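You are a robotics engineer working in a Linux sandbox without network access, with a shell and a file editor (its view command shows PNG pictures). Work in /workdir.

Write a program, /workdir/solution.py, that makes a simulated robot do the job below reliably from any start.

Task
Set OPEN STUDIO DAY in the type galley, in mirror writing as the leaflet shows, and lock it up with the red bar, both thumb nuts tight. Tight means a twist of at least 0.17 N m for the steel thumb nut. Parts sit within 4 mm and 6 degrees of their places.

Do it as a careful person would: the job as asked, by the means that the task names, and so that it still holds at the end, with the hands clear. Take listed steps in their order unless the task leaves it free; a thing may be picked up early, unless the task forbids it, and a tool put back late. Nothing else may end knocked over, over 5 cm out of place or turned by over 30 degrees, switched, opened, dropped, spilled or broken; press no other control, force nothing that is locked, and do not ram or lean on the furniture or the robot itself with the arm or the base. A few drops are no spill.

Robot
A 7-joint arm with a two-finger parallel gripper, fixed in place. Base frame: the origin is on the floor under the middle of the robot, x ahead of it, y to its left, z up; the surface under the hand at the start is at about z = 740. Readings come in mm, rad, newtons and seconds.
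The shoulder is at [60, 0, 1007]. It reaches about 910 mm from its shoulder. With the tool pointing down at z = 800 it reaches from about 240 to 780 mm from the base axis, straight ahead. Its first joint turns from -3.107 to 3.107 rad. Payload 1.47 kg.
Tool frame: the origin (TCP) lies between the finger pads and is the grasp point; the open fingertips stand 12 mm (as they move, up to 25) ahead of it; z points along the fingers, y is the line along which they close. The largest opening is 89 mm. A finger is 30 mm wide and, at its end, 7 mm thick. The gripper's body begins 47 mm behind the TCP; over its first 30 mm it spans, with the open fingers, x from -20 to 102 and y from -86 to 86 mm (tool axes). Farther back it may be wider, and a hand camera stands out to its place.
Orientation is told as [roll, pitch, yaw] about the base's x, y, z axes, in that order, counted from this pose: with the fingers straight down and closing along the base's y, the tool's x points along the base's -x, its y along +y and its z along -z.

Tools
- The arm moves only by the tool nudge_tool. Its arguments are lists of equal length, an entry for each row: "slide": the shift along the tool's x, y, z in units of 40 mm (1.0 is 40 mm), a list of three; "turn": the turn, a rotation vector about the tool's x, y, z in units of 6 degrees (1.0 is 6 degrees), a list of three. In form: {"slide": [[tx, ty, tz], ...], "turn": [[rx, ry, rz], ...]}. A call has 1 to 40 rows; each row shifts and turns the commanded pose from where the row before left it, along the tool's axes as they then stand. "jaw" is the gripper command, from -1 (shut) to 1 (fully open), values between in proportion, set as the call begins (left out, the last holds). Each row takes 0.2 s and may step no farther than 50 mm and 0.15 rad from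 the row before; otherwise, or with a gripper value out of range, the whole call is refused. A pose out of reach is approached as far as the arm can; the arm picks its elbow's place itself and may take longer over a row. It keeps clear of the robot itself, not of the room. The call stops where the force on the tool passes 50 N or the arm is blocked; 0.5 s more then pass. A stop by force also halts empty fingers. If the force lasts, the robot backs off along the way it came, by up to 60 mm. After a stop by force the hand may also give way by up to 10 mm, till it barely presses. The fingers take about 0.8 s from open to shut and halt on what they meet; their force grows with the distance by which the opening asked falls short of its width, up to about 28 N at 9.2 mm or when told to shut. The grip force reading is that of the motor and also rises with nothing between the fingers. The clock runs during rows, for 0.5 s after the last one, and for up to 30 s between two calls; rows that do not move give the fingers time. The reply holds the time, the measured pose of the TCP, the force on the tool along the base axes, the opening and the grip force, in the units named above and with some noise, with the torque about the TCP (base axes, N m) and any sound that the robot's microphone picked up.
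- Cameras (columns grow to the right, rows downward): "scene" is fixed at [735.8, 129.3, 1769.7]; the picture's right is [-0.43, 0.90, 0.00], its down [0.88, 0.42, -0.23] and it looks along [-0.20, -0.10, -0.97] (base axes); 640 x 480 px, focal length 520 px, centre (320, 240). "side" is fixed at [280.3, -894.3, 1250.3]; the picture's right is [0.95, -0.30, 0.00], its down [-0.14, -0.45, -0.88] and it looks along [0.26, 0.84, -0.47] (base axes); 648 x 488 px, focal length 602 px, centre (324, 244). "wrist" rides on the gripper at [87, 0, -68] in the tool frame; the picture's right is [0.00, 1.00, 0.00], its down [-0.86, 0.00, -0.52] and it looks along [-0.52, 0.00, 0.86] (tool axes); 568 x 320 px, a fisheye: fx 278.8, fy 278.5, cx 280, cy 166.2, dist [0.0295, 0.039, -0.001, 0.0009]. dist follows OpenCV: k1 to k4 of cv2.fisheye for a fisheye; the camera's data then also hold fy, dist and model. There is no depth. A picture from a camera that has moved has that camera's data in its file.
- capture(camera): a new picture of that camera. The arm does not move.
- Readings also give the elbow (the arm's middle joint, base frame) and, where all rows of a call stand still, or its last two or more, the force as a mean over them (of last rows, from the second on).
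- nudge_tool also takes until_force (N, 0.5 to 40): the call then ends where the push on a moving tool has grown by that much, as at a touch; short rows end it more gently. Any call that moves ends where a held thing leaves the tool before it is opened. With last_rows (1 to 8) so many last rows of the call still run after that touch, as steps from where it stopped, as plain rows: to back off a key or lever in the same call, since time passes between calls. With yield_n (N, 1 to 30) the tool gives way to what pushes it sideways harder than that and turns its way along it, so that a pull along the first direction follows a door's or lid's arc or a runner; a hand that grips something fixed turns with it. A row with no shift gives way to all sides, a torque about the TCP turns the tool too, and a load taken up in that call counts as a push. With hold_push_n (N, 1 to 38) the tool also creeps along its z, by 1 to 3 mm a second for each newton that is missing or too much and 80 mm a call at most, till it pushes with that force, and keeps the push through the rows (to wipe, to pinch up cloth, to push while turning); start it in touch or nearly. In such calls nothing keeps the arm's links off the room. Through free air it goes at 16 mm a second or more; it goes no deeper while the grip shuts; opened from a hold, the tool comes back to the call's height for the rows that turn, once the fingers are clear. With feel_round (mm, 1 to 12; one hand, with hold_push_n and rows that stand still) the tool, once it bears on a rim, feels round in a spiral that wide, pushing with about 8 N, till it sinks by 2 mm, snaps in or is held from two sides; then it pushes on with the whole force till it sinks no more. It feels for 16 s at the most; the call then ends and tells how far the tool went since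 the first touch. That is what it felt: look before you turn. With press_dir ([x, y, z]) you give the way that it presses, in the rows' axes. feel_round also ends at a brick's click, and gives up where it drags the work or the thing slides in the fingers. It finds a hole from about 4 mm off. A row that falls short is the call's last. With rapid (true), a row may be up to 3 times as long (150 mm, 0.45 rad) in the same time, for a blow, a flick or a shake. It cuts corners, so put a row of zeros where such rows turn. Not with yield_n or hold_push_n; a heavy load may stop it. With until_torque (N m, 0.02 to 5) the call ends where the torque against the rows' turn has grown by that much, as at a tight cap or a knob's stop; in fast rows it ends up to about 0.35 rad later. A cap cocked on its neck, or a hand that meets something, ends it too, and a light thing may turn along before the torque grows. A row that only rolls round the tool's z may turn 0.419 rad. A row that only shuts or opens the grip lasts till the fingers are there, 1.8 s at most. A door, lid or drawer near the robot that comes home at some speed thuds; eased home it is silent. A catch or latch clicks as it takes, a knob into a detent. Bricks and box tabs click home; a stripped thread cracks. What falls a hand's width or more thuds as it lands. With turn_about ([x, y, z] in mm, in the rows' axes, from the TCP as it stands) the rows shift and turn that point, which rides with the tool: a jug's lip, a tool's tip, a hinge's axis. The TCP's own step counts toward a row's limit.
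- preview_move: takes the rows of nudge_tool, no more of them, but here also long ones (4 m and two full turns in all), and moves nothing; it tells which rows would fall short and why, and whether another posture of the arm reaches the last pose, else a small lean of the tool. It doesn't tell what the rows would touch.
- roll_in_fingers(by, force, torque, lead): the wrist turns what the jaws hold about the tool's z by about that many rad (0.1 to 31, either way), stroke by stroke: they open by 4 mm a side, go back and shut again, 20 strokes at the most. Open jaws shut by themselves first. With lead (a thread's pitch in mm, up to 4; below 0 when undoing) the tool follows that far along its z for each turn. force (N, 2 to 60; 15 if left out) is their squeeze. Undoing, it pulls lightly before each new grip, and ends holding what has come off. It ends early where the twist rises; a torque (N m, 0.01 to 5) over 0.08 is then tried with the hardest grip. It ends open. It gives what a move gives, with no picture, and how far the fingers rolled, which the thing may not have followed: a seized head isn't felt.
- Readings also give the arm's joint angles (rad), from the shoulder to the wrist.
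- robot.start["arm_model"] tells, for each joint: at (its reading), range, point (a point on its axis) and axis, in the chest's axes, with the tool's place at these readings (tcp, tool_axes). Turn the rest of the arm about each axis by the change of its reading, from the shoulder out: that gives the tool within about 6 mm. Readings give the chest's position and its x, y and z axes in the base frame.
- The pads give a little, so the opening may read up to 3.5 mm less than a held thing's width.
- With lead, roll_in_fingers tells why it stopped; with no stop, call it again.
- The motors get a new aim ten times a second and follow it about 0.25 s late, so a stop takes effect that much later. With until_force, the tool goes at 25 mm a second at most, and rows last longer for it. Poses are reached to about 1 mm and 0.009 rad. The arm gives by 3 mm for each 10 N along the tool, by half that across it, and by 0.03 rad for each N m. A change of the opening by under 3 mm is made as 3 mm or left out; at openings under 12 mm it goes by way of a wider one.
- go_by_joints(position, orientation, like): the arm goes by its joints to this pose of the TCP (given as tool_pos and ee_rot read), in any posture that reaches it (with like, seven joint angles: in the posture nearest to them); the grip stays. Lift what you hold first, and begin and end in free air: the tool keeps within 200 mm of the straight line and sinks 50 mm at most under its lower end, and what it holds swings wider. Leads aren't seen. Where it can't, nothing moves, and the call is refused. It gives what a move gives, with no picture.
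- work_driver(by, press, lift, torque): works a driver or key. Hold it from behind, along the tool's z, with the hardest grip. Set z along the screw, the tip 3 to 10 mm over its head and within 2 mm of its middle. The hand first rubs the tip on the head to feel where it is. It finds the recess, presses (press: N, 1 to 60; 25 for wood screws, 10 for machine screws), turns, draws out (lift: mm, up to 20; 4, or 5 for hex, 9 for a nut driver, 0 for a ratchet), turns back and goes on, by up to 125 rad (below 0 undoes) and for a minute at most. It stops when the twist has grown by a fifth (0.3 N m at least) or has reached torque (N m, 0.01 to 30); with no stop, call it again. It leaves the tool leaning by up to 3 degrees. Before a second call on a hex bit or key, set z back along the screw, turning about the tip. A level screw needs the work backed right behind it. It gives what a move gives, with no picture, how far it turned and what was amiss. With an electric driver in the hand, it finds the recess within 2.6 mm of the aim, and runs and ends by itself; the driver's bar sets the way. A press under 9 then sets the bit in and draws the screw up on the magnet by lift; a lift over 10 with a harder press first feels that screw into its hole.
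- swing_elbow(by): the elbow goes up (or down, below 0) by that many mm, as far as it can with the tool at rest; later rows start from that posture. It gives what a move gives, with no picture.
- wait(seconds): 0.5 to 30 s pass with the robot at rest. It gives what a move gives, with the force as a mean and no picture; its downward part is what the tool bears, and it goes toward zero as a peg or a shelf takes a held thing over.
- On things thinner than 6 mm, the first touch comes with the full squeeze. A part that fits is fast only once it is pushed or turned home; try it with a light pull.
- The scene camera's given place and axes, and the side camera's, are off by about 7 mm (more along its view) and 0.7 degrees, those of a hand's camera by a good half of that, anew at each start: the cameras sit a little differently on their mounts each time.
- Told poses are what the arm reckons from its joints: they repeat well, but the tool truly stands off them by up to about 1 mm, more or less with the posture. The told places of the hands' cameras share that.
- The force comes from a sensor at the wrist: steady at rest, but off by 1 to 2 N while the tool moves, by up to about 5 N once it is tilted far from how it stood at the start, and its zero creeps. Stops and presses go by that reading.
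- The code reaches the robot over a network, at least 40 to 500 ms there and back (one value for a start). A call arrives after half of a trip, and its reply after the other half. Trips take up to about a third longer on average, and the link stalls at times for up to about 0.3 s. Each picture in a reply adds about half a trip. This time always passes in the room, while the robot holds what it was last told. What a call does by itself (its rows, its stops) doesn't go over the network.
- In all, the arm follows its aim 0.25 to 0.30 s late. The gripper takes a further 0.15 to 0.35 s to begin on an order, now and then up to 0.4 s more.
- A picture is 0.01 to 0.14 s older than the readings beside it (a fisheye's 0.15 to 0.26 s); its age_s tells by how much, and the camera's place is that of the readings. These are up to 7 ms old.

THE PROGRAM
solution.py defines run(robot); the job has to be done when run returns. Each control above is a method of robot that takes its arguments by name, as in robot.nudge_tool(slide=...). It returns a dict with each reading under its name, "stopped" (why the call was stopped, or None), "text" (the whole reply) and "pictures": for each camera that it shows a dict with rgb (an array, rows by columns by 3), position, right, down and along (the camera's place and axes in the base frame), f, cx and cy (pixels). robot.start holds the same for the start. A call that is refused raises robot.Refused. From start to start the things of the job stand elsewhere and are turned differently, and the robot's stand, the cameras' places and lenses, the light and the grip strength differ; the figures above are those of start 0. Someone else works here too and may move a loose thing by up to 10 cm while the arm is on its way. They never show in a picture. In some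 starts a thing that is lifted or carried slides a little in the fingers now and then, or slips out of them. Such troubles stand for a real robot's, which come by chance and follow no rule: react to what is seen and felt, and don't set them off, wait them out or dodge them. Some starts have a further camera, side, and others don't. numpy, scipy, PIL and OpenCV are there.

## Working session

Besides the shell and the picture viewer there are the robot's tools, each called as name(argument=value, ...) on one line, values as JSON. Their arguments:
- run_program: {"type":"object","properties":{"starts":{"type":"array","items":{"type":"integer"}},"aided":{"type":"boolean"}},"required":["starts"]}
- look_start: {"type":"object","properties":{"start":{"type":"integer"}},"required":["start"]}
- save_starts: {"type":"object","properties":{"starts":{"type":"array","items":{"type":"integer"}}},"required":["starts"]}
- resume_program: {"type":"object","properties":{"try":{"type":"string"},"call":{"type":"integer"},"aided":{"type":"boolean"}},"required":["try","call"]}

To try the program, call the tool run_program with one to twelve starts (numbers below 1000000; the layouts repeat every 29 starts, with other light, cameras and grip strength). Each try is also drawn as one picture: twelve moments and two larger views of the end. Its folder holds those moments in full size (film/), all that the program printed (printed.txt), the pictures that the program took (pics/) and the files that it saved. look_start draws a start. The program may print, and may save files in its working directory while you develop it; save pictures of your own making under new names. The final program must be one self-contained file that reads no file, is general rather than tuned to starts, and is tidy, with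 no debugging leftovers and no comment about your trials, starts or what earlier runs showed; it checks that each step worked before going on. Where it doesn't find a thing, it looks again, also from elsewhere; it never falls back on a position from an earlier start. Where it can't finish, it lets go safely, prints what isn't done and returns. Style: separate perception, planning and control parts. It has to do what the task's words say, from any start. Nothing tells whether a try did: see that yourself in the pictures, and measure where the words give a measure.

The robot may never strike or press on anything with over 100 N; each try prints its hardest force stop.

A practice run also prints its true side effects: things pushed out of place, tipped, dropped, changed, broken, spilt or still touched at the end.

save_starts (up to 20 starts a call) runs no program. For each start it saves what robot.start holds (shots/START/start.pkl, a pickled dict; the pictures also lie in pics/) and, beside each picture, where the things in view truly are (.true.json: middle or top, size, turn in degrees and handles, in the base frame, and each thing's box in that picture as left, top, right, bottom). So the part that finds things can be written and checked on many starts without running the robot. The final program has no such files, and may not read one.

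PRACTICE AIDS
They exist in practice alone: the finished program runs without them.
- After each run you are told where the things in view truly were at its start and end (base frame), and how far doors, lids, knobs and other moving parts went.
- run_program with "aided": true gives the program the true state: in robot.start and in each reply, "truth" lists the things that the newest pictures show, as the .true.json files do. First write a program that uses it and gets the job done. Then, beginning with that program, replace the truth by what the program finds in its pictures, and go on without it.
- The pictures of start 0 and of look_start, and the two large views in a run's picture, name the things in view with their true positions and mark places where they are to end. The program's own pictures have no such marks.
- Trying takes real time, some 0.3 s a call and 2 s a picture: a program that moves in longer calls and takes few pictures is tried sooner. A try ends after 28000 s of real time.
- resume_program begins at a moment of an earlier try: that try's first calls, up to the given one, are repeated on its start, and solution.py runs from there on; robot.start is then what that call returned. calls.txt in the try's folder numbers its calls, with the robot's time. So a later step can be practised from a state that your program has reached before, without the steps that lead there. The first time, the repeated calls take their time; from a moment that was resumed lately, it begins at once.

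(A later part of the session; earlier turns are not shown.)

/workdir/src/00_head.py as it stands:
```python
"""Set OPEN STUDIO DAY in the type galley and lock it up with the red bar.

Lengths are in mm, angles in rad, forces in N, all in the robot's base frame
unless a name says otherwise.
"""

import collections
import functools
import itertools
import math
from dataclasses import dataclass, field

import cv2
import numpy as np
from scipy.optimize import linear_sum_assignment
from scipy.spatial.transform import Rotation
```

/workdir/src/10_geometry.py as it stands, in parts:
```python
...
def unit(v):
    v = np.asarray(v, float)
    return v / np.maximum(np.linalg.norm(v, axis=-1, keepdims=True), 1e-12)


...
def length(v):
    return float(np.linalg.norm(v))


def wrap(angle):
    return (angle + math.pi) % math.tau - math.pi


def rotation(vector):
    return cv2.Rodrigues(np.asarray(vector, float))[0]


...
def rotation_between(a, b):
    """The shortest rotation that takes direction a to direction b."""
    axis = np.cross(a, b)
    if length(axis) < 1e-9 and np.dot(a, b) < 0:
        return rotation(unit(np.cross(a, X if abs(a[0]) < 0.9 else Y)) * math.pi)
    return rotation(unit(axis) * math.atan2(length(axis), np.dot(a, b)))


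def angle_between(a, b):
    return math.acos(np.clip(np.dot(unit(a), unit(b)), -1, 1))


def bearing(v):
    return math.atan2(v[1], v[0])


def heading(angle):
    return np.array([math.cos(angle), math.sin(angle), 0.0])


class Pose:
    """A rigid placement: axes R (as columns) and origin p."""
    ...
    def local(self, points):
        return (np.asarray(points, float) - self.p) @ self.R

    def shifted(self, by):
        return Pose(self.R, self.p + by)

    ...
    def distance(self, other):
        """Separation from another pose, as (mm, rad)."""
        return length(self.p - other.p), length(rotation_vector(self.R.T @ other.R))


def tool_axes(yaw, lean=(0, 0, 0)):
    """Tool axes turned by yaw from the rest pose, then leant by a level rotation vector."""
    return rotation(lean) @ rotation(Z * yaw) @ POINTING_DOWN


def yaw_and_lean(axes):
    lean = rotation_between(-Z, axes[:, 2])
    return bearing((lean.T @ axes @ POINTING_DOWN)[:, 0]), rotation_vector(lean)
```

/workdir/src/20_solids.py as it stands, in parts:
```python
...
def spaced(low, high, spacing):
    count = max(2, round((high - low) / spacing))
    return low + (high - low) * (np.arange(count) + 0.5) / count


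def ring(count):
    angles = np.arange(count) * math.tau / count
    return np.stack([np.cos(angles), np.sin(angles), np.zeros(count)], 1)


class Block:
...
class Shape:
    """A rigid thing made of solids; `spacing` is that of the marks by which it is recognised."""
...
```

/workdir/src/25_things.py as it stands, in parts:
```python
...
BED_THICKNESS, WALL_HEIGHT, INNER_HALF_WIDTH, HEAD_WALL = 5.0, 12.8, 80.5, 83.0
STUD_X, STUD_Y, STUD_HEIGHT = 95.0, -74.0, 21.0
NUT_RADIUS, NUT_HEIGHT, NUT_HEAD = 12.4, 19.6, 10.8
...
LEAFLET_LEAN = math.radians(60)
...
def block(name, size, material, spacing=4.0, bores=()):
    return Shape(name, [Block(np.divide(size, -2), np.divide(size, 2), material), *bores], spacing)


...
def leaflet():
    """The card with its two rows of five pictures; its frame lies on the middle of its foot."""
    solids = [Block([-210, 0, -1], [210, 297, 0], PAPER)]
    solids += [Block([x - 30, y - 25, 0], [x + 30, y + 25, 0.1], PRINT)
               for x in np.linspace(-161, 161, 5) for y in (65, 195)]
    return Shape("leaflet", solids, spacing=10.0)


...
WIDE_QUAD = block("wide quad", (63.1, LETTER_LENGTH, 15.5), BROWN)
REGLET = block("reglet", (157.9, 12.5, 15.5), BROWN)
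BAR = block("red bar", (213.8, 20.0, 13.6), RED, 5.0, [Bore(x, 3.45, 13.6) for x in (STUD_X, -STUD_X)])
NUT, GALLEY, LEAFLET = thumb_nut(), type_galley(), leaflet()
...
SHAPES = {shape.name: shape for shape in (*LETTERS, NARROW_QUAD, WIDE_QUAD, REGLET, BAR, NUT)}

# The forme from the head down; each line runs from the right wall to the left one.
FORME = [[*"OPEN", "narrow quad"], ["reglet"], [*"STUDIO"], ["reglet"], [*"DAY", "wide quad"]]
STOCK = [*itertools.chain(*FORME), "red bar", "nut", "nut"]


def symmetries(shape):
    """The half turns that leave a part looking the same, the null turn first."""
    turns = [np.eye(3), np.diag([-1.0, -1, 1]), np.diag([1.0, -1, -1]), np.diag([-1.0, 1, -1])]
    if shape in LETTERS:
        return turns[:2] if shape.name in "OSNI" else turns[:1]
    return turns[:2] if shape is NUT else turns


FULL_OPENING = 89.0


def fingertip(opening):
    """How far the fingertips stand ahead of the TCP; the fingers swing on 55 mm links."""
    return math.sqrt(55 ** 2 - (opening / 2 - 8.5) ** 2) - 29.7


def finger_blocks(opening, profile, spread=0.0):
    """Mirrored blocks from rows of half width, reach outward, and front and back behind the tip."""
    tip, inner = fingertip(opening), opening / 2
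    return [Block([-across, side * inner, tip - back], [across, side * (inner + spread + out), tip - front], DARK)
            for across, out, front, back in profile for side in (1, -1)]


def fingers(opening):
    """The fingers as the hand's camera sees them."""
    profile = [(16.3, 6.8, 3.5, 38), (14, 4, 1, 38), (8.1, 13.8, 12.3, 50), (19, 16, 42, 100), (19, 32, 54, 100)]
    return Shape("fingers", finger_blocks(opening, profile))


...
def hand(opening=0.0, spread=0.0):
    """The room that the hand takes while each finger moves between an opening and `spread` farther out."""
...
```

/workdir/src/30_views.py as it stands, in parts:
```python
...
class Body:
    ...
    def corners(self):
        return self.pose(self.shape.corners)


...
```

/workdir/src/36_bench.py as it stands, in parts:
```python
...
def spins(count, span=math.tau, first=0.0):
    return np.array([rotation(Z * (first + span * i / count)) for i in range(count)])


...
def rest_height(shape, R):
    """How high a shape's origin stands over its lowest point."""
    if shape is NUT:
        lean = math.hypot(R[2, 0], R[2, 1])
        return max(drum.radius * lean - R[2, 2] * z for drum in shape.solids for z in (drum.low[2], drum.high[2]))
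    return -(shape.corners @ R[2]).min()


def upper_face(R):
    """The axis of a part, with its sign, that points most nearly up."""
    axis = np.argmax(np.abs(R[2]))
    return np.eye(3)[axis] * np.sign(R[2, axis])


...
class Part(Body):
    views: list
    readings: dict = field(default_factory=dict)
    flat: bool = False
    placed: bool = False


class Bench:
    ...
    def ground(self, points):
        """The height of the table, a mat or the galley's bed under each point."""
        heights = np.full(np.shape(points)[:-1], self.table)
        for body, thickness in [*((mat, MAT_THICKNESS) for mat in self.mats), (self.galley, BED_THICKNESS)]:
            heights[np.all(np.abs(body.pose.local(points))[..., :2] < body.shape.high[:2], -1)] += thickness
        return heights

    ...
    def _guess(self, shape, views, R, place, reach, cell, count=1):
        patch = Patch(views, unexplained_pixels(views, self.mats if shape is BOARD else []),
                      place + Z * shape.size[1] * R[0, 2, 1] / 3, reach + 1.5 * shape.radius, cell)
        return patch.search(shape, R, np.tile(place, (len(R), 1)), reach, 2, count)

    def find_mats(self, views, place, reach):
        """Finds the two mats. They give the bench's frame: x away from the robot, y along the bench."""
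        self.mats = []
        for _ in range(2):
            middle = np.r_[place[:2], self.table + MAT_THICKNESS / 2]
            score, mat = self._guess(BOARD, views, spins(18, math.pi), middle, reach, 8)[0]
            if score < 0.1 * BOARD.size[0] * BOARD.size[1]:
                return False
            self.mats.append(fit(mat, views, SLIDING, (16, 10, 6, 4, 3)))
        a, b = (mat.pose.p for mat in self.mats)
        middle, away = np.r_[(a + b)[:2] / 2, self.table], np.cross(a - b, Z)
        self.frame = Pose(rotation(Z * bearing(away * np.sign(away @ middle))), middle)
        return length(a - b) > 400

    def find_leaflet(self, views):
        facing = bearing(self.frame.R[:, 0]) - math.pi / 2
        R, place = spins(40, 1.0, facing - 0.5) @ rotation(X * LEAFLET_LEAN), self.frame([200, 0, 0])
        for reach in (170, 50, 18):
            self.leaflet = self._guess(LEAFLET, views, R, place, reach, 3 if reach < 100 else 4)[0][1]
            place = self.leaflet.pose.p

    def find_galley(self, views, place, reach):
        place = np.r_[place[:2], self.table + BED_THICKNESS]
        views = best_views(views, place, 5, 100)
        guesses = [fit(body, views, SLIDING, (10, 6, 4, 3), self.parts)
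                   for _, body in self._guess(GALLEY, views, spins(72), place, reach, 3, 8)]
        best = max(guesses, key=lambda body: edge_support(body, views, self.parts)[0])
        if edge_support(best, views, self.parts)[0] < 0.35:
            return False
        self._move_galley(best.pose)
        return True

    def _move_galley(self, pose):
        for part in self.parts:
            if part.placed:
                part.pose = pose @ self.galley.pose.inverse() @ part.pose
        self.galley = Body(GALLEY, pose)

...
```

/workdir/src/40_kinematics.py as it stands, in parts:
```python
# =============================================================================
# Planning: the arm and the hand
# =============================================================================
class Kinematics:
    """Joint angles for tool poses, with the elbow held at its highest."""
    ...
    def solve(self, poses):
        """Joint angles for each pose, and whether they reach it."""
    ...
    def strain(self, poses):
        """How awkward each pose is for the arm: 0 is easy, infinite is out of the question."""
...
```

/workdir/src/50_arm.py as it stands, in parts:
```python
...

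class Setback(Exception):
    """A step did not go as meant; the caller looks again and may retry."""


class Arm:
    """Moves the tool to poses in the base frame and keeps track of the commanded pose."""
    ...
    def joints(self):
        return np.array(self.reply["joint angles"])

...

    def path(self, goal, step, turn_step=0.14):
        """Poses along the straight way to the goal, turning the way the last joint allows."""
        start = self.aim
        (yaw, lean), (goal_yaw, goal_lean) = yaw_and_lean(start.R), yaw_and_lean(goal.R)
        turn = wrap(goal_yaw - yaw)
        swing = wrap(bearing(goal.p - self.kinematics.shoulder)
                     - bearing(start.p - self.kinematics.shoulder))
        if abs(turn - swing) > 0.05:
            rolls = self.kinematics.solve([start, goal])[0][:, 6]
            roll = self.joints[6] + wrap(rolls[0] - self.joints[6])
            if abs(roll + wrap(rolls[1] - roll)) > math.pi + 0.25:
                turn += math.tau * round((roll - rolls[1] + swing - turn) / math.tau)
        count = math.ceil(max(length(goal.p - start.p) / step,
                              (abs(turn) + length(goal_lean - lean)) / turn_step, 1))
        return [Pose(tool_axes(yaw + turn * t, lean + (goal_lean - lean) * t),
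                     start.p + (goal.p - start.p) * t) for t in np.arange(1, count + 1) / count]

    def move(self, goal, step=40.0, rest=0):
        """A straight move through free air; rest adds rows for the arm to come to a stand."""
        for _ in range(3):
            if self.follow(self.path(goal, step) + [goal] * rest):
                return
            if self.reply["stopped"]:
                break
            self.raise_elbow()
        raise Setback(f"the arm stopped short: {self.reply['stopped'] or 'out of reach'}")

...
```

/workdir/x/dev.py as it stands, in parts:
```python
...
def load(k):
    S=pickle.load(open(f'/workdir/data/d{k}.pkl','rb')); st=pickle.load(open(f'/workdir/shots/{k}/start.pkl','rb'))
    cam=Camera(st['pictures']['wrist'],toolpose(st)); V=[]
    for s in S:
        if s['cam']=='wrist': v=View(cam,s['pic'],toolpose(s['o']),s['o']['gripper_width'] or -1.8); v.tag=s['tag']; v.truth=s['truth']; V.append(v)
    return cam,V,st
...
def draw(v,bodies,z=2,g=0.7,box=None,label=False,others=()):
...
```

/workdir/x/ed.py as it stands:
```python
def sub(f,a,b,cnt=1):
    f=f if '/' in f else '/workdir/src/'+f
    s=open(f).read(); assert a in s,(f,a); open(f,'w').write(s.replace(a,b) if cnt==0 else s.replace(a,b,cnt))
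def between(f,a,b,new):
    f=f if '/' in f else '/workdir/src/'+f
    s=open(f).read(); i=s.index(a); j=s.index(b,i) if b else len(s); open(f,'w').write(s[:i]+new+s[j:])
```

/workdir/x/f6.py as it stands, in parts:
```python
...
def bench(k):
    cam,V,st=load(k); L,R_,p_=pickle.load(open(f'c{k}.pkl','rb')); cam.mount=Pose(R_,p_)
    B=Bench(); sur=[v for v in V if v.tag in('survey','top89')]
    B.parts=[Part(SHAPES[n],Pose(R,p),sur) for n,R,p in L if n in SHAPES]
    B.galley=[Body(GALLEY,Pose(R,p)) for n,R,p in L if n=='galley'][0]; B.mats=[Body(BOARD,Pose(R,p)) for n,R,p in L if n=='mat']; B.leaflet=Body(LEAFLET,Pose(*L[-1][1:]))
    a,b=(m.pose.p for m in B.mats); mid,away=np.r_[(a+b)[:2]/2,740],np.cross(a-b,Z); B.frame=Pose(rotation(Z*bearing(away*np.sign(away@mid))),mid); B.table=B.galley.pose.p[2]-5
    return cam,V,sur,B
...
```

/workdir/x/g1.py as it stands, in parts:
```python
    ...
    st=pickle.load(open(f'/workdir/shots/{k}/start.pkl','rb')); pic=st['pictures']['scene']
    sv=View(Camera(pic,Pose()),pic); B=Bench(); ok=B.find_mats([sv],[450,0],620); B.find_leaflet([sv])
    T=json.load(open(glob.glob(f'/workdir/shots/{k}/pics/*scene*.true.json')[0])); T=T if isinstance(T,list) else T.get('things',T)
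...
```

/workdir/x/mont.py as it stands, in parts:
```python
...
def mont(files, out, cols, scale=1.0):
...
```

View /workdir/v/a.png

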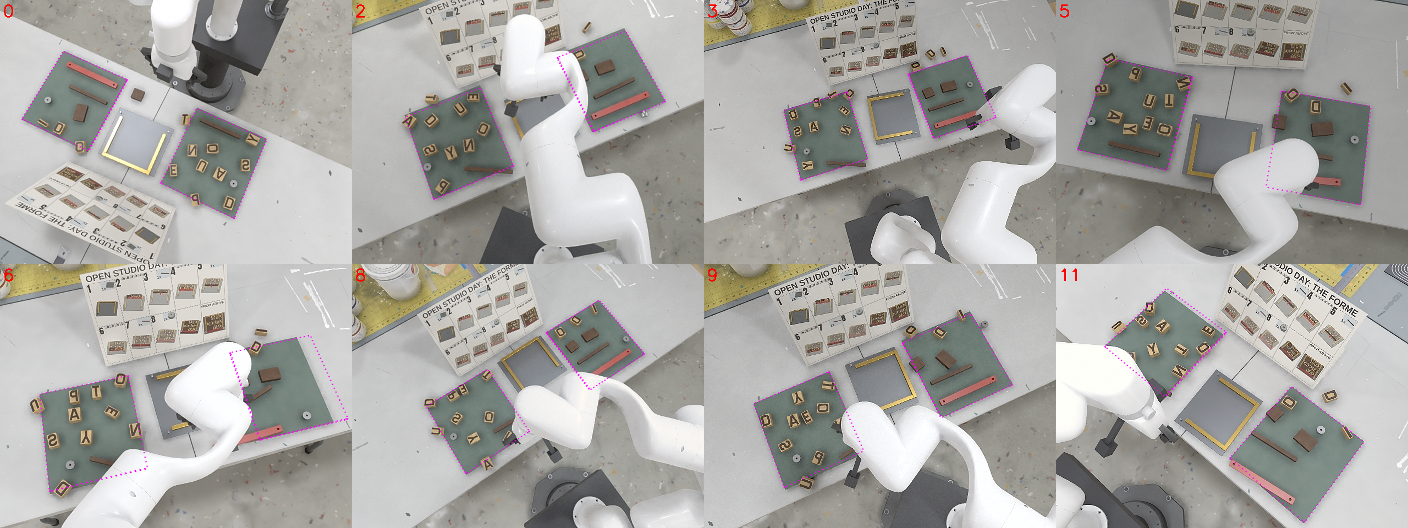

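```bash
cd /workdir/x && cat > g3.py <<'E'
from f6 import *
ims=[]
for k in (0,1,2,4,19,20,21,24,26,28):
    cam,V,sur,B=bench(k); old=B.leaflet.pose; B.find_leaflet([sur[0]]); a=B.leaflet.pose; B.find_leaflet([sur[0],sur[7],sur[8],sur[9]]); b=B.leaflet.pose
    f=lambda p:(B.frame.local(p.p)[:2].round(),round(math.degrees(wrap(bearing(p.R[:,0])-bearing(B.frame.R[:,0])+math.pi/2))))
    print(k,f(old),f(a),f(b))
    if k in(0,2,19):
        ims+=[draw(v,[Body(LEAFLET,b)],z=1) for v in (sur[0],sur[8])]
mont(ims,'../v/a.png',2,0.9)
E
python g3.py; sed -i 's/B=Bench(); ok=B.find_mats/B=Bench(); ok=B.find_mats/' g1.py; python - <<'E'
from ed import *
sub('36_bench.py','if score < 0.1 * BOARD','if score < 0.03 * BOARD')
E
python g1.py | cut -c1-150
```

```text
0 (array([197.,  20.]), 3) (array([208.,  16.]), 3) (array([208.,  16.]), 1)
1 (array([206.,   7.]), -1) (array([ 110., -161.]), -19) (array([  16., -107.]), -9)
2 (array([203.,  -0.]), 1) (array([173.,  16.]), 0) (array([173.,  16.]), 0)
4 (array([183.,  89.]), 0) (array([184., 100.]), -1) (array([184.,  98.]), -3)
19 (array([183.,  -2.]), 1) (array([192.,   6.]), 1) (array([192.,   6.]), 0)
20 (array([193.,  10.]), -7) (array([208.,   8.]), -9) (array([208.,   8.]), -9)
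21 (array([167.,  -7.]), 2) (array([184.,  -0.]), 3) (array([184.,  -0.]), 3)
24 (array([188.,  72.]), -1) (array([185.,  62.]), -1) (array([185.,  62.]), -1)
26 (array([195., -27.]), -3) (array([192.,  -8.]), -4) (array([192.,  -8.]), -4)
28 (array([203.,  13.]), 1) (array([200.,   8.]), 0) (array([200.,   8.]), 0)
0 True True [-10.99   1.66] 0 yaw -87.0 G [624. -93.] far 649 stud-leaflet [239. 239.] leaf [214.  16.] gal [50. -4.]
1 True True [ 2.65 20.44] 0 yaw 2.0 G [ 484. -160.] far 570 stud-leaflet [150. 340.] leaf [202. -16.] gal [-44. -27.]
2 True False [0. 0.] 0 yaw 46.0 G [488. 209.] far 592 stud-leaflet [144. 334.] leaf [183.  17.] gal [-57.   8.]
3 True True [-0.82 13.07] -1 yaw -6.0 G [ 519. -102.] far 576 stud-leaflet [128. 317.] leaf [206.   0.] gal [-10. -14.]
4 True True [ -0.58 -12.04] 0 yaw -90.0 G [564.  10.] far 571 stud-leaflet [224. 224.] leaf [184.  98.] gal [34.  2.]
5 True True [-18.61  15.14] 0 yaw 92.0 G [566.  65.] far 599 stud-leaflet [180. 204.] leaf [208.  -6.] gal [-61.   1.]
6 True False [0. 0.] 0 yaw -179.0 G [610. -89.] far 644 stud-leaflet [280.  90.] leaf [208.  24.] gal [24.  1.]
7 True True [ 1.69 -7.46] 0 yaw 176.0 G [651. -62.] far 691 stud-leaflet [217.  28.] leaf [202.  -6.] gal [ 73. -22.]
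8 True True [6.06 3.72] -1 yaw -89.0 G [ 643. -148.] far 681 stud-leaflet [207. 204.] leaf [192.  48.] gal [ 62. -12.]
9 True True [7.38 8.23] 0 yaw -138.0 G [398. 409.] far 638 stud-leaflet [254.  65.] leaf [206.  -6.] gal [42. -8.]
10 True True [-1.16 -1.73] 0 yaw -93.0 G [616. -87.] far 635 stud-leaflet [251. 241.] leaf [208.  -8.] gal [36.  3.]
11 True True [ 4.43 -1.33] 0 yaw -176.0 G [568. -62.] far 598 stud-leaflet [349. 159.] leaf [182.   8.] gal [-68. -22.]
12 True True [-5.39  0.47] 0 yaw -91.0 G [552. -43.] far 564 stud-leaflet [247. 252.] leaf [198. 128.] gal [19. -5.]
13 True True [  6.13 -35.58] 0 yaw -90.0 G [515. -90.] far 541 stud-leaflet [238. 238.] leaf [200.  18.] gal [36.  6.]
14 True True [-15.4    3.22] 0 yaw -90.0 G [515. -40.] far 529 stud-leaflet [230. 230.] leaf [190.   6.] gal [34.  1.]
15 True False [0. 0.] 0 yaw -90.0 G [591.  13.] far 598 stud-leaflet [294. 274.] leaf [208.   8.] gal [-3.  3.]
16 True True [ 1.85 -7.19] 0 yaw -90.0 G [ 626. -105.] far 652 stud-leaflet [238. 227.] leaf [208.  56.] gal [ 53. -15.]
17 True True [-2.1  -3.27] 1 yaw -6.0 G [ 509. -131.] far 577 stud-leaflet [ 91. 279.] leaf [202. 112.] gal [29.  9.]
18 True True [11.79  4.85] 1 yaw -90.0 G [615. -90.] far 637 stud-leaflet [249. 241.] leaf [210. -32.] gal [37.  1.]
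19 True True [-10.1   -7.27] 0 yaw -88.0 G [517. -45.] far 533 stud-leaflet [241. 245.] leaf [200.  -0.] gal [31. -3.]
20 True True [-13.85   3.84] 1 yaw -92.0 G [535. -41.] far 547 stud-leaflet [263. 284.] leaf [208.   8.] gal [ 4. -1.]
21 True True [-17.87  -2.92] -1 yaw 87.0 G [557.  -7.] far 582 stud-leaflet [138. 154.] leaf [184.  -1.] gal [-35. -22.]
22 True True [-12.09  -0.41] -1 yaw -90.0 G [564.  10.] far 571 stud-leaflet [267. 252.] leaf [216.  72.] gal [35.  2.]
23 True True [-1.31 -3.84] 0 yaw -90.0 G [615. -40.] far 627 stud-leaflet [245. 245.] leaf [216.   8.] gal [45.  4.]
24 True True [ 6.58 18.64] -1 yaw -90.0 G [565. -40.] far 578 stud-leaflet [218. 221.] leaf [184.  56.] gal [37. -2.]
25 True True [ 5.24 -5.62] 0 yaw -88.0 G [517. -40.] far 532 stud-leaflet [242. 246.] leaf [191.  40.] gal [22.  1.]
26 True True [  3.77 -13.43] 0 yaw -90.0 G [515.  10.] far 523 stud-leaflet [229. 243.] leaf [200.  -8.] gal [38. -2.]
27 True True [-10.43   6.03] -1 yaw -90.0 G [518.  62.] far 535 stud-leaflet [236. 240.] leaf [205.  96.] gal [39.  2.]
28 True True [1.65 5.41] 0 yaw -87.0 G [521. -90.] far 549 stud-leaflet [234. 246.] leaf [208.   8.] gal [42.  1.]
```

```bash
cd /workdir/x && python - <<'E'
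from ed import *
# ---------------- things: slots
between('25_things.py','# The forme from the head down','def symmetries','''# The forme from the head down; each line runs from the right wall to the left one.
FORME = [[*"OPEN", "narrow quad"], ["reglet"], [*"STUDIO"], ["reglet"], [*"DAY", "wide quad"]]


@dataclass(eq=False)
class Slot:
    """Where a part is to end: its middle in the galley's frame, and the line that it belongs to."""
    shape: Shape
    place: np.ndarray
    line: int
    ends_line: bool = True


def slots():
    """All places, in the order of the leaflet."""
    back = HEAD_WALL
    for line, names in enumerate(FORME):
        shapes = [SHAPES[name] for name in names]
        right = sum(shape.size[0] for shape in shapes) / 2
        for shape in shapes:
            yield Slot(shape, [right, back, 0] + shape.size * [-0.5, -0.5, 0.5], line, shape is shapes[-1])
            right -= shape.size[0]
        back -= shapes[0].size[1]
    yield Slot(BAR, np.array([0, STUD_Y, BAR.high[2]]), len(FORME))
    for x in (STUD_X, -STUD_X):
        yield Slot(NUT, np.array([x, STUD_Y, BAR.size[2] + NUT.high[2]]), len(FORME) + 1)


SLOTS = list(slots())
STOCK = [slot.shape.name for slot in SLOTS]


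''')
sub('25_things.py','''turns[:2] if shape is NUT else turns

''','''turns[:2] if shape is NUT else turns


''')
# ---------------- bench
sub('36_bench.py','    placed: bool = False','    slot: Slot = None')
sub('36_bench.py','part.placed','part.slot',0)
between('36_bench.py','    def find_leaflet','    def find_galley','''    def find_leaflet(self, views):
        """Finds the leaflet behind the galley or, once it is known, where it stands more exactly."""
        if self.leaflet:
            start, swing, steps = self.leaflet.pose, 0.16, [(32, 3), (8, 2)]
        else:
            start = self.frame @ Pose(rotation(Z * -math.pi / 2) @ rotation(X * LEAFLET_LEAN), [200, 0, 0])
            swing, steps = 1.0, [(170, 4), (50, 3)]
        R, place = spins(round(swing / 0.02), swing, -swing / 2) @ start.R, start.p
        for reach, cell in steps:
            self.leaflet = self._guess(LEAFLET, views, R, place, reach, cell)[0][1]
            place = self.leaflet.pose.p

''')
# ---------------- kinematics
s=open('/workdir/src/40_kinematics.py').read()
s=s.replace('# Planning: the arm and the hand','# Planning: the arm').rstrip()+'''

    def path(self, start, goal, step, roll=None):
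        """Poses along the straight way to the goal, turning the way that the last joint allows."""
        (yaw, lean), (goal_yaw, goal_lean) = yaw_and_lean(start.R), yaw_and_lean(goal.R)
        turn = wrap(goal_yaw - yaw)
        swing = wrap(bearing(goal.p - self.shoulder) - bearing(start.p - self.shoulder))
        if abs(turn - swing) > 0.05:
            first, last = self.solve([start, goal])[0][:, 6]
            first = first if roll is None else roll + wrap(first - roll)
            if abs(first + wrap(last - first)) > math.pi + 0.25:
                turn += math.tau * round((first - last + swing - turn) / math.tau)
        count = math.ceil(max(length(goal.p - start.p) / step, (abs(turn) + length(goal_lean - lean)) / 0.14, 1))
        return [Pose(tool_axes(yaw + turn * t, lean + (goal_lean - lean) * t), start.p + (goal.p - start.p) * t)
                for t in np.arange(1, count + 1) / count]


'''
open('/workdir/src/40_kinematics.py','w').write(s)
between('50_arm.py','    def path(self','    def move(','''    def path(self, goal, step):
        return self.kinematics.path(self.aim, goal, step, self.joints[6])

''')
sub('50_arm.py','''class Setback(Exception):
    """A step did not go as meant; the caller looks again and may retry."""


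''','')
sub('00_head.py','''import Rotation
''','''import Rotation


class Setback(Exception):
    """A step did not go as meant; the caller looks again and may retry."""
''')
E
cat > ../src/42_clearance.py <<'E'
# =============================================================================
# Planning: clearance
# =============================================================================

AMPLE = 12.0


def boxes(bodies):
    """The axes, centres and half sizes of all the bodies' solids."""
    solids = [(body.pose, solid) for body in bodies for solid in body.shape.solids]
    return (np.array([pose.R for pose, _ in solids]),
            np.array([pose((solid.low + solid.high) / 2) for pose, solid in solids]),
            np.array([(solid.high - solid.low) / 2 for _, solid in solids]))


def box_gaps(axes, offset, half, other_half):
    """The widest gap along any separating axis; axes and offset give each other box in its partner's frame."""
    own, other = np.broadcast_to(np.eye(3), axes.shape), axes.transpose(0, 2, 1)
    ways = np.hstack([own, other, unit(np.cross(own[:, :, None], other[:, None])).reshape(-1, 9, 3)])
    gaps = (np.abs(ways @ offset[..., None]) - np.abs(ways) @ half[..., None]
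            - np.abs(ways @ axes) @ other_half[..., None])
    return gaps.max((1, 2))


def clearance(rig, poses, obstacles):
    """For each pose, the least gap between the obstacles and the bodies that ride on it."""
    least = np.full(len(poses), AMPLE)
    if not obstacles or not poses:
        return least
    (R, centre, half), (fixed_R, fixed_centre, fixed_half) = boxes(rig), boxes(obstacles)
    turns, places = np.array([pose.R for pose in poses]), np.array([pose.p for pose in poses])
    R, centre = turns[:, None] @ R, centre @ turns.transpose(0, 2, 1) + places[:, None]
    extent, fixed_extent = dot(np.abs(R), half[:, None]), dot(np.abs(fixed_R), fixed_half[:, None])
    near = np.abs(centre[:, :, None] - fixed_centre) < extent[:, :, None] + fixed_extent + AMPLE
    n, m, k = np.nonzero(near.all(-1))
    inward = R[n, m].transpose(0, 2, 1)
    offset = dot(inward, (fixed_centre[k] - centre[n, m])[:, None])
    np.minimum.at(least, n, box_gaps(inward @ fixed_R[k], offset, half[m], fixed_half[k]))
    return least


def lowest(rig, pose):
    """The height of the lowest point of the bodies that ride on a pose."""
    R, centre, half = boxes(rig)
    return np.min(pose(centre)[:, 2] - dot(np.abs(pose.R[2] @ R), half))


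def bare_hand(opening=0.0, spread=0.0):
    return [Body(hand(opening, spread), Pose())]


E
cat > ../src/44_grips.py <<'E'
# =============================================================================
# Planning: grips
# =============================================================================

STEEPEST_PITCH, STEEPEST_ROLL = math.radians(62), math.radians(38)


@dataclass(eq=False)
class Grip:
    """A way to hold a part: the tool's pose in the part's frame."""
    hold: Pose
    width: float
    cost: float = 0.0


def spin_choices(shape):
    """The turns that make no odds to a part."""
    return spins(12) if shape is NUT else symmetries(shape)


def grip_axes(part):
    """Tool axes, in the part's frame, that close on two opposite faces and come from above."""
    up = part.pose.R[2]
    if part.shape is NUT:
        closings = spins(12, first=bearing(up) + math.pi / 2) @ X
    else:
        closings = [side * way for way, size in zip(np.eye(3), part.shape.size) for side in (1, -1) if size < 70]
    for closing in closings:
        if abs(closing @ up) < math.sin(STEEPEST_ROLL):
            square = Z if abs(closing[2]) < 0.5 else X
            for pitch in np.arange(36) * math.tau / 36:
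                approach = rotation(closing * pitch) @ square
                if -approach @ up > math.cos(STEEPEST_PITCH):
                    yield np.array([np.cross(closing, approach), closing, approach]).T


def grips_along(shape, axes):
    """The grips with these tool axes in which the pads cover enough of the part, the firmest first."""
    body, closing = shape.solids[0], axes[:, 1]
    if shape is NUT:
        width, area, asides = 2 * NUT_RADIUS, 20 * NUT_HEAD, [0]
        marks = np.outer(spaced(body.low[2], body.high[2], 0.3), Z)
    else:
        width = shape.size @ np.abs(closing)
        area = np.prod(body.high - body.low) / ((body.high - body.low) @ np.abs(closing))
        asides = np.arange(-44, 45, 4) if shape.radius > 60 else np.arange(-12, 13, 1.5)
        grid = [[0] if abs(closing[i]) > 0.5 else spaced(body.low[i], body.high[i], 0.75) for i in range(3)]
        marks = np.stack(np.meshgrid(*grid), -1).reshape(-1, 3)
    across, _, deep = (marks @ axes).T
    grips = []
    for aside in asides:
        between = deep[np.abs(across - aside) < 15]
        for tip in (between.min() + np.arange(6.5, 23, 1.5) if len(between) else []):
            covered = area * np.sum(between < tip) / len(marks)
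            if covered > 90 and tip < between.max() + 6:
                hold = Pose(axes, axes @ [aside, 0, tip - fingertip(width)])
                grips.append(Grip(hold, width, 120 / min(covered, 330) + abs(aside) / 30))
    return sorted(grips, key=lambda grip: grip.cost)


def tightness(gap):
    """The cost of passing something this closely."""
    return np.where(gap > 0.9, 1.2 / np.maximum(gap, 0.9) ** 1.5, np.inf)


def flattened(pose):
    """The rotation that lays a part on its lowest face."""
    return rotation_between(pose.R @ upper_face(pose.R), Z)


def wrongness(shape, up):
    """How many quarter turns a part is from standing as it must, given its axis that points up."""
    return min(round(angle_between(same @ up, Z) / (math.pi / 2)) for same in symmetries(shape))


E
cat > ../src/46_planner.py <<'E'
# =============================================================================
# Planning: what to do next, and the ways there
# =============================================================================

TAKING_SPREAD, RELEASE_SPREAD = 3.5, 2.5
SIDE_GAP, TYPE_SETBACK, REGLET_SETBACK, BAR_DROP, NUT_GRIP_DEPTH = 3.0, 14.0, 19.0, 10.5, 8.3
TABLE_TOP = Shape("table", [Block([-2000, -2000, -100], [2000, 2000, 0])])
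LEAFLET_ROOM = Shape("leaflet", [Block([-220, -5, -70], [220, 310, 5])])


@dataclass(eq=False)
class Transfer:
    """Take a part with a grip and set it down at a pose."""
    part: Part
    grip: Grip
    goal: Pose
    cost: float


class Planner:
    def __init__(self, bench, kinematics, camera):
        self.bench, self.kinematics, self.camera = bench, kinematics, camera

    def obstacles(self, without=()):
        bench = self.bench
        bodies = [Body(TABLE_TOP, Pose(None, Z * bench.table)), *bench.mats, *bench.parts, bench.galley,
                  bench.leaflet and Body(LEAFLET_ROOM, bench.leaflet.pose)]
        return [body for body in bodies if body and body not in without]

    def ease(self, rig, poses, without=()):
        """The cost of each pose for the arm and for the room that it leaves."""
        return self.kinematics.strain(poses) + tightness(clearance(rig, poses, self.obstacles(without)))

    # ---- ways through the air

    def flying_height(self, without=()):
        tops = [part.corners[:, 2].max() for part in self.bench.parts if part not in without]
        return max([self.bench.table + 36, *tops]) + 12

    def route(self, start, goal, rig, without=()):
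        """Waypoints that rise over everything, pass the leaflet and stay within reach."""
        obstacles, height = self.obstacles(without), self.flying_height(without)
        frame = self.bench.frame
        for extra, detour in itertools.product((0, 30, 80, 160), (False, True)):
            ends = [pose.shifted(Z * max(0, height + extra - lowest(rig, pose))) for pose in (start, goal)]
            vias = [Pose(tool_axes(yaw_and_lean(end.R)[0]), np.r_[frame([-40, 0.8 * frame.local(end.p)[1], 0])[:2], end.p[2]])
                    for end in ends if detour]
            points = [ends[0], *vias, ends[1]]
            poses = [pose for a, b in itertools.pairwise(points) for pose in self.kinematics.path(a, b, 25)]
            least = min(6, *clearance(rig, ends, obstacles)) - 0.5
            if clearance(rig, poses, obstacles).min() > least and np.isfinite(self.kinematics.strain(poses[::2])).all():
                break
        else:
            raise Setback("found no free way")
        return [point for before, point in itertools.pairwise([start, *points, goal]) if before.distance(point) > (0.01, 0.0)
                or before.distance(point)[1] > 1e-3] or [goal]

    def viewpoints(self, target, distance, count=1, yaw=None, pitch=0.25):
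        """Tool poses from which the hand's camera sees a place, each from another side."""
        outward = bearing(target - self.kinematics.shoulder)
        yaw = outward + math.pi if yaw is None else yaw
        sight = self.camera.mount.R @ [0, -math.sin(0.18), math.cos(0.18)]
        rig, poses, costs = bare_hand(FULL_OPENING), [], []
        for turn, tip, lean in itertools.product((0, 0.3, -0.3, 0.7, -0.7, 1.2, -1.2, 1.8, -1.8, 2.5, -2.5),
                                                 (0, -0.25, 0.25, 0.5), (0, 0.35, 0.7)):
            R = tool_axes(yaw + turn, heading(outward - math.pi / 2) * lean) @ rotation(Y * (pitch + tip))
            pose = Pose(R, target - R @ (self.camera.mount.p + sight * distance))
            poses.append(pose.shifted(Z * max(0, self.flying_height() + 14 - lowest(rig, pose))))
            costs.append(0.4 * abs(turn) + 1.5 * (abs(tip) + lean))
        sides = unit([pose(self.camera.mount.p) - target for pose in poses])
        costs += self.kinematics.strain(poses) + np.where(sides[:, 2] > 0.5, 0, np.inf)
        costs[clearance(rig, poses, self.obstacles()) < AMPLE - 1] = np.inf
        chosen = []
        while len(chosen) < count and np.isfinite(costs.min()):
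            chosen.append(poses[costs.argmin()])
            costs = costs + 4 * np.maximum(0, 0.75 - np.linalg.norm(sides - sides[costs.argmin()], axis=1))
        return chosen

    # ---- taking a part

    def takings(self, part, wanted=lambda axes: True, without=()):
        """For each set of tool axes, the grips that are free where the part lies, with their costs."""
        choices = [axes for axes in grip_axes(part) if wanted(axes)]
        if not choices:
            return
        strains = self.kinematics.strain([part.pose @ Pose(axes, -25 * axes[:, 2]) for axes in choices])
        leans = [angle_between(part.pose.R @ axes[:, 2], -Z) for axes in choices]
        obstacles = self.obstacles([part, *without])
        for cost, axes in sorted(zip(strains + leans, choices), key=lambda choice: choice[0]):
            grips = grips_along(part.shape, axes) if np.isfinite(cost) else []
            if grips:
                poses = [part.pose @ grip.hold for grip in grips]
                costs = cost + tightness(clearance(bare_hand(grips[0].width, TAKING_SPREAD), poses, obstacles) - 0.6)
                free = [Grip(grip.hold, grip.width, grip.cost + more) for grip, more in zip(grips, costs) if np.isfinite(more)]
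                if free:
                    yield sorted(free, key=lambda grip: grip.cost)

    def taking_spread(self, part, grip):
        """How far the fingers may stand off the part as they come down; None if they have no room."""
        for spread, least in ((9, 2.5), (6, 2), (4.5, 1.5), (TAKING_SPREAD, 0.5)):
            if clearance(bare_hand(grip.width, spread), [part.pose @ grip.hold], self.obstacles([part]))[0] > least:
                return spread
        return None

    def burden(self, part):
        """A loose part that rests on this one, if there is any."""
        lifted = [part.pose.shifted(Z * rise) for rise in (6, 15, 25)]
        slim = [Body(block("core", part.shape.size - 3, PLAIN), Pose())]
        return next((other for other in self.bench.parts if other is not part and not other.slot
                     and not other.flat and other.pose.p[2] > part.pose.p[2]
                     and clearance(slim, lifted, [other]).min() <= 0), None)

    def neighbours(self, part):
        """The loose parts near a part, the nearest first."""
        rig = [Body(block("reach", part.shape.size + 50, PLAIN), Pose())]
        gaps = {other: clearance(rig, [part.pose], [other])[0] for other in self.bench.parts
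                if other is not part and not other.slot}
        return sorted((other for other in gaps if gaps[other] < AMPLE), key=lambda other: length(other.pose.p - part.pose.p))

    # ---- setting it in the galley

    def landing(self, slot):
        """Where a part is set down, in the galley's frame, and the gap that this leaves on its right."""
        if slot.shape is NUT:
            return np.r_[slot.place[:2], STUD_HEIGHT + NUT.high[2]], 0.0
        if slot.shape is BAR:
            return slot.place + Z * BAR_DROP, 0.0
        size, right, back = slot.shape.size, INNER_HALF_WIDTH, HEAD_WALL
        for part in self.bench.parts:
            if part.slot and part.slot.line <= slot.line:
                x, y, _ = self.bench.galley.pose.local(part.pose.p) - part.shape.size / 2
                right, back = (min(right, x), back) if part.slot.line == slot.line else (right, min(back, y))
        gap = min(SIDE_GAP, (right + INNER_HALF_WIDTH - size[0]) / 2)
        setback = REGLET_SETBACK if slot.shape is REGLET else TYPE_SETBACK
        return [right - gap, back - setback, 0] + size * [-0.5, -0.5, 0.5], gap

    def setting_costs(self, slot, turn, grips, part):
        """What it costs to set a part in its slot, turned so, with each of some grips of the same axes."""
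        place, gap = self.landing(slot)
        ends = [place] if slot.ends_line else [place, place + X * gap]
        rig, obstacles = bare_hand(grips[0].width, RELEASE_SPREAD), self.obstacles([part])
        poses = [[self.bench.galley.pose @ Pose(turn, end) @ grip.hold for grip in grips] for end in ends]
        costs = tightness(np.min([clearance(rig, row, obstacles) for row in poses], 0))
        if slot.shape is NUT:
            costs += [np.inf if NUT.high[2] - grip.hold([0, 0, fingertip(grip.width)])[2] > NUT_GRIP_DEPTH else 0 for grip in grips]
        return costs + self.kinematics.strain(poses[0][:1])

    def setting(self, part, slot):
        """The best way to take a part straight to its slot with the tool upright, or None."""
        def suits(turn, axes):
            return (turn @ axes)[2, 2] < -0.999 and (part.shape is NUT or abs((turn @ axes)[1, 1]) > 0.999)

        turns, plans = spin_choices(part.shape), []
        for grips in itertools.islice(self.takings(part, lambda axes: any(suits(turn, axes) for turn in turns)), 4):
            for turn in (turn for turn in turns if suits(turn, grips[0].hold.R)):
                costs = self.setting_costs(slot, turn, grips, part) + [grip.cost for grip in grips]
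                goal = self.bench.galley.pose @ Pose(turn, self.landing(slot)[0])
                grip = grips[costs.argmin()]
                plans.append(Transfer(part, grip, goal, costs.min() + self._swing(part.pose @ grip.hold, goal @ grip.hold)))
        return min((plan for plan in plans if np.isfinite(plan.cost)), key=lambda plan: plan.cost, default=None)

    def _swing(self, start, goal):
        return 0.1 * abs(np.diff(self.kinematics.solve([start, goal])[0][:, 6])[0])

    # ---- laying it down elsewhere, the right way up

    def free_spots(self, part):
        """Level places within easy reach that lie far from all else, the best first."""
        bench = self.bench
        extent = bench.frame.local(np.vstack([mat.corners for mat in bench.mats]))
        grid = np.meshgrid(*(spaced(extent[:, i].min() + 30, extent[:, i].max() - 30, 16) for i in (0, 1)), [0])
        spots = bench.frame(np.stack(grid, -1).reshape(-1, 3))
        spots[:, 2] = bench.ground(spots)
        reach = np.linalg.norm((spots - self.kinematics.shoulder)[:, :2], axis=1)
        level = np.all(bench.ground(spots[:, None] + ring(12) * 38) == spots[:, 2:], 1)
        room = np.min([np.linalg.norm(np.maximum(np.abs(body.pose.local(spots + 8 * Z) - (body.shape.low + body.shape.high) / 2)
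                                                 - body.shape.size / 2, 0), axis=1)
                       for body in bench.things if body is not part], 0)
        worth = (np.minimum(room, 40 + 1.5 * part.shape.radius) - 0.04 * np.linalg.norm(spots - part.pose.p, axis=1)
                 - 0.3 * np.maximum(np.abs(reach - 470) - 90, 0))
        chosen = []
        for index in np.argsort(-worth):
            if level[index] and room[index] > 25 and all(length(spots[index] - spot) > 45 for spot in chosen):
                chosen.append(spots[index])
        return chosen[:7]

    def _lyings(self, shape, axes):
        """Ways to lay down a part that is held with these axes: its rotation, the face then up, and a cost."""
        closing, approach = axes[:, 1], axes[:, 2]
        square = Z if abs(closing[2]) < 0.5 else X
        for quarter in range(4):
            up = rotation(closing * quarter * math.pi / 2) @ square
            for short in (0, 0.13, 0.26):
                held_up = rotation(unit(np.cross(up, -approach)) * short) @ up
                lean = angle_between(held_up, -approach)
                if lean < STEEPEST_PITCH and (short == 0 or lean > 0.3):
                    yield rotation_between(held_up, Z), up, lean + 3.5 * short

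    def laying(self, part, grips, spots, worst):
        """The best way to lay a part down with one of some grips of the same axes, or None."""
        shape, plans = part.shape, []
        rig, obstacles = bare_hand(grips[0].width, 5), self.obstacles([part])
        margin = [Body(block("margin", shape.size + 24, PLAIN), Pose())]
        things = [body for body in self.bench.things if body is not part]
        for R, up, cost in self._lyings(shape, grips[0].hold.R):
            if wrongness(shape, up) > worst:
                continue
            goals = [Pose(spin @ R, spot + Z * rest_height(shape, R)) for spot in spots for spin in spins(16)]
            ranks = np.repeat(np.arange(len(spots)), 16)
            level = [np.ptp(self.bench.ground(goal(margin[0].shape.corners))) == 0 and self._on_table(goal(shape.corners)) for goal in goals]
            ahead = [goal @ grips[0].hold for goal in goals]
            costs = (cost + 0.1 * ranks + self.kinematics.strain(ahead) + np.where(level, 0, np.inf)
                     + tightness(clearance(margin, goals, things)))
            for index in np.argsort(costs)[:24]:
                if np.isfinite(costs[index]):
                    each = tightness(clearance(rig, [goals[index] @ grip.hold for grip in grips], obstacles) - 0.6)
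                    each += [grip.cost for grip in grips]
                    if np.isfinite(each.min()):
                        plans.append(Transfer(part, grips[each.argmin()], goals[index], costs[index] + each.min()))
                        break
        return min(plans, key=lambda plan: plan.cost, default=None)

    def _on_table(self, points):
        extent = self.bench.frame.local(np.vstack([mat.corners for mat in self.bench.mats]))[:, :2]
        points = self.bench.frame.local(points)[:, :2]
        return np.all((points > extent.min(0) + 10) & (points < extent.max(0) - 10))

    def relaying(self, part, righting):
        """The best way to move a part to a free place, with righting a quarter turn nearer to upright."""
        worst = wrongness(part.shape, upper_face(part.pose.R)) - righting
        spots, best = self.free_spots(part), None
        for grips in self.takings(part, lambda axes: any(wrongness(part.shape, up) <= worst for _, up, _ in self._lyings(part.shape, axes))):
            if best and best.cost < grips[0].cost + 0.3:
                break
            plan = self.laying(part, grips, spots, worst)
            if plan and (best is None or plan.cost < best.cost):
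                best = plan
        return best


E
cat > p1.py <<'E'
from f6 import *
for k in map(int,sys.argv[1:]):
    cam,V,sur,B=bench(k); st=pickle.load(open(f'/workdir/shots/{k}/start.pkl','rb')); P=Planner(B,Kinematics(st),cam)
    for p in B.parts: p.flat=abs(np.abs(p.pose.R[2]).max()-1)<1e-4
    print('==',k)
    for slot in SLOTS:
        t=time.time(); part=max((p for p in B.parts if p.shape is slot.shape and not p.slot),key=lambda p:B.frame.local(p.pose.p)[1]); log=[]
        for it in range(4):
            plan=P.setting(part,slot)
            if plan: break
            w=wrongness(part.shape,upper_face(part.pose.R)); pl=(w and P.relaying(part,1)) or P.relaying(part,0)
            if not pl: log.append('NO GRIP'); break
            f=lambda T:round(math.degrees(angle_between(T.R[:,2],-Z)))
            log.append(f'relay w{w} r{length((part.pose.p-[60,0,0])[:2]):.0f} lean{f(part.pose@pl.grip.hold)}>{f(pl.goal@pl.grip.hold)} c{pl.cost:.1f}')
            part.pose=Pose(flattened(pl.goal)@pl.goal.R,pl.goal.p); part.pose.p[2]=B.ground(part.pose.p)+rest_height(part.shape,part.pose.R)
        if plan:
            tip=plan.goal@plan.grip.hold; g=B.galley.pose.local(tip([0,0,fingertip(plan.grip.width)]))-B.galley.pose.local(plan.goal.p)*[1,1,0]
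            log.append(f'set c{plan.cost:.1f} dx{g[0]:.1f} tipz{g[2]:.1f} sp{P.taking_spread(part,plan.grip)}')
        print(' ',slot.shape.name,log,P.burden(part),round(time.time()-t,1))
        place,gap=P.landing(slot); part.slot=slot; part.pose=B.galley.pose@Pose(None,place+X*gap*(not slot.ends_line))
        if slot.shape in(REGLET,WIDE_QUAD,BAR):
            for p in B.parts:
                if p.slot: p.pose=B.galley.pose@Pose(None,p.slot.place)
E
python p1.py 0 20
```

```text
== 0
  O ['set c0.8 dx-3.0 tipz7.1 sp9'] None 0.1
  P ['set c1.2 dx-6.0 tipz5.6 sp9'] None 0.1
  E ['set c0.9 dx-7.5 tipz5.6 sp9'] None 0.1
  N ['set c0.7 dx-3.0 tipz7.1 sp9'] None 0.1
  narrow quad ['set c0.8 dx0.0 tipz5.6 sp9'] None 0.0
  reglet ['set c0.9 dx0.0 tipz5.6 sp9'] None 0.1
  S ['set c0.8 dx-4.5 tipz7.1 sp9'] None 0.1
  T ['set c1.8 dx-6.0 tipz10.1 sp9'] None 0.1
  U ['set c0.8 dx-4.5 tipz7.1 sp9'] None 0.1
  D ['set c0.8 dx-4.5 tipz7.1 sp9'] None 0.1
  I ['relay w0 r778 lean20>20 c1.9', 'set c1.5 dx-10.5 tipz5.6 sp9'] None 0.4
  O ['set c1.6 dx0.0 tipz8.6 sp9'] None 0.1
  reglet ['set c0.9 dx0.0 tipz5.6 sp9'] None 0.1
  D ['relay w0 r738 lean10>10 c1.0', 'set c0.8 dx-4.5 tipz7.1 sp9'] None 0.1
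  A ['set c0.7 dx-1.5 tipz8.6 sp9'] None 0.1
  Y ['set c1.0 dx-4.5 tipz7.1 sp9'] None 0.1
  wide quad ['set c0.8 dx0.0 tipz7.1 sp9'] None 0.0
  red bar ['set c2.4 dx-36.0 tipz17.3 sp9'] None 0.0
  nut ['set c0.8 dx0.0 tipz32.5 sp9'] None 0.2
  nut ['relay w0 r729 lean10>10 c1.1', 'set c0.8 dx0.0 tipz32.5 sp9'] None 0.3
== 20
  O ['set c0.8 dx-3.0 tipz7.1 sp9'] None 0.1
  P ['set c1.2 dx-9.0 tipz4.1 sp6'] None 0.0
  E ['set c1.1 dx-7.5 tipz5.6 sp9'] None 0.1
  N ['set c1.8 dx-3.0 tipz8.6 sp9'] None 0.1
  narrow quad ['set c0.7 dx0.0 tipz5.6 sp9'] None 0.0
  reglet ['set c0.9 dx0.0 tipz5.6 sp9'] None 0.1
  S ['set c0.8 dx-4.5 tipz7.1 sp9'] None 0.1
  T ['set c1.1 dx-6.0 tipz7.1 sp9'] None 0.1
  U ['set c0.8 dx-4.5 tipz7.1 sp9'] None 0.1
  D ['set c1.0 dx-4.5 tipz7.1 sp9'] None 0.1
  I ['relay w1 r758 lean10>10 c2.0', 'relay w1 r533 lean20>55 c4.6', 'set c1.5 dx-10.5 tipz5.6 sp9'] None 1.3
  O ['set c0.9 dx0.0 tipz8.6 sp9'] None 0.1
  reglet ['set c0.9 dx0.0 tipz5.6 sp9'] None 0.1
  D ['set c1.0 dx-4.5 tipz7.1 sp9'] None 0.1
  A ['set c0.7 dx-1.5 tipz8.6 sp9'] None 0.1
  Y ['set c0.8 dx-4.5 tipz7.1 sp9'] None 0.1
  wide quad ['set c0.7 dx0.0 tipz7.1 sp9'] None 0.0
  red bar ['set c2.4 dx-36.0 tipz17.3 sp9'] None 0.1
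  nut ['set c0.8 dx0.0 tipz32.5 sp9'] None 0.2
  nut ['relay w1 r643 lean15>35 c3.1', 'set c0.8 dx0.0 tipz32.5 sp9'] None 0.5
```

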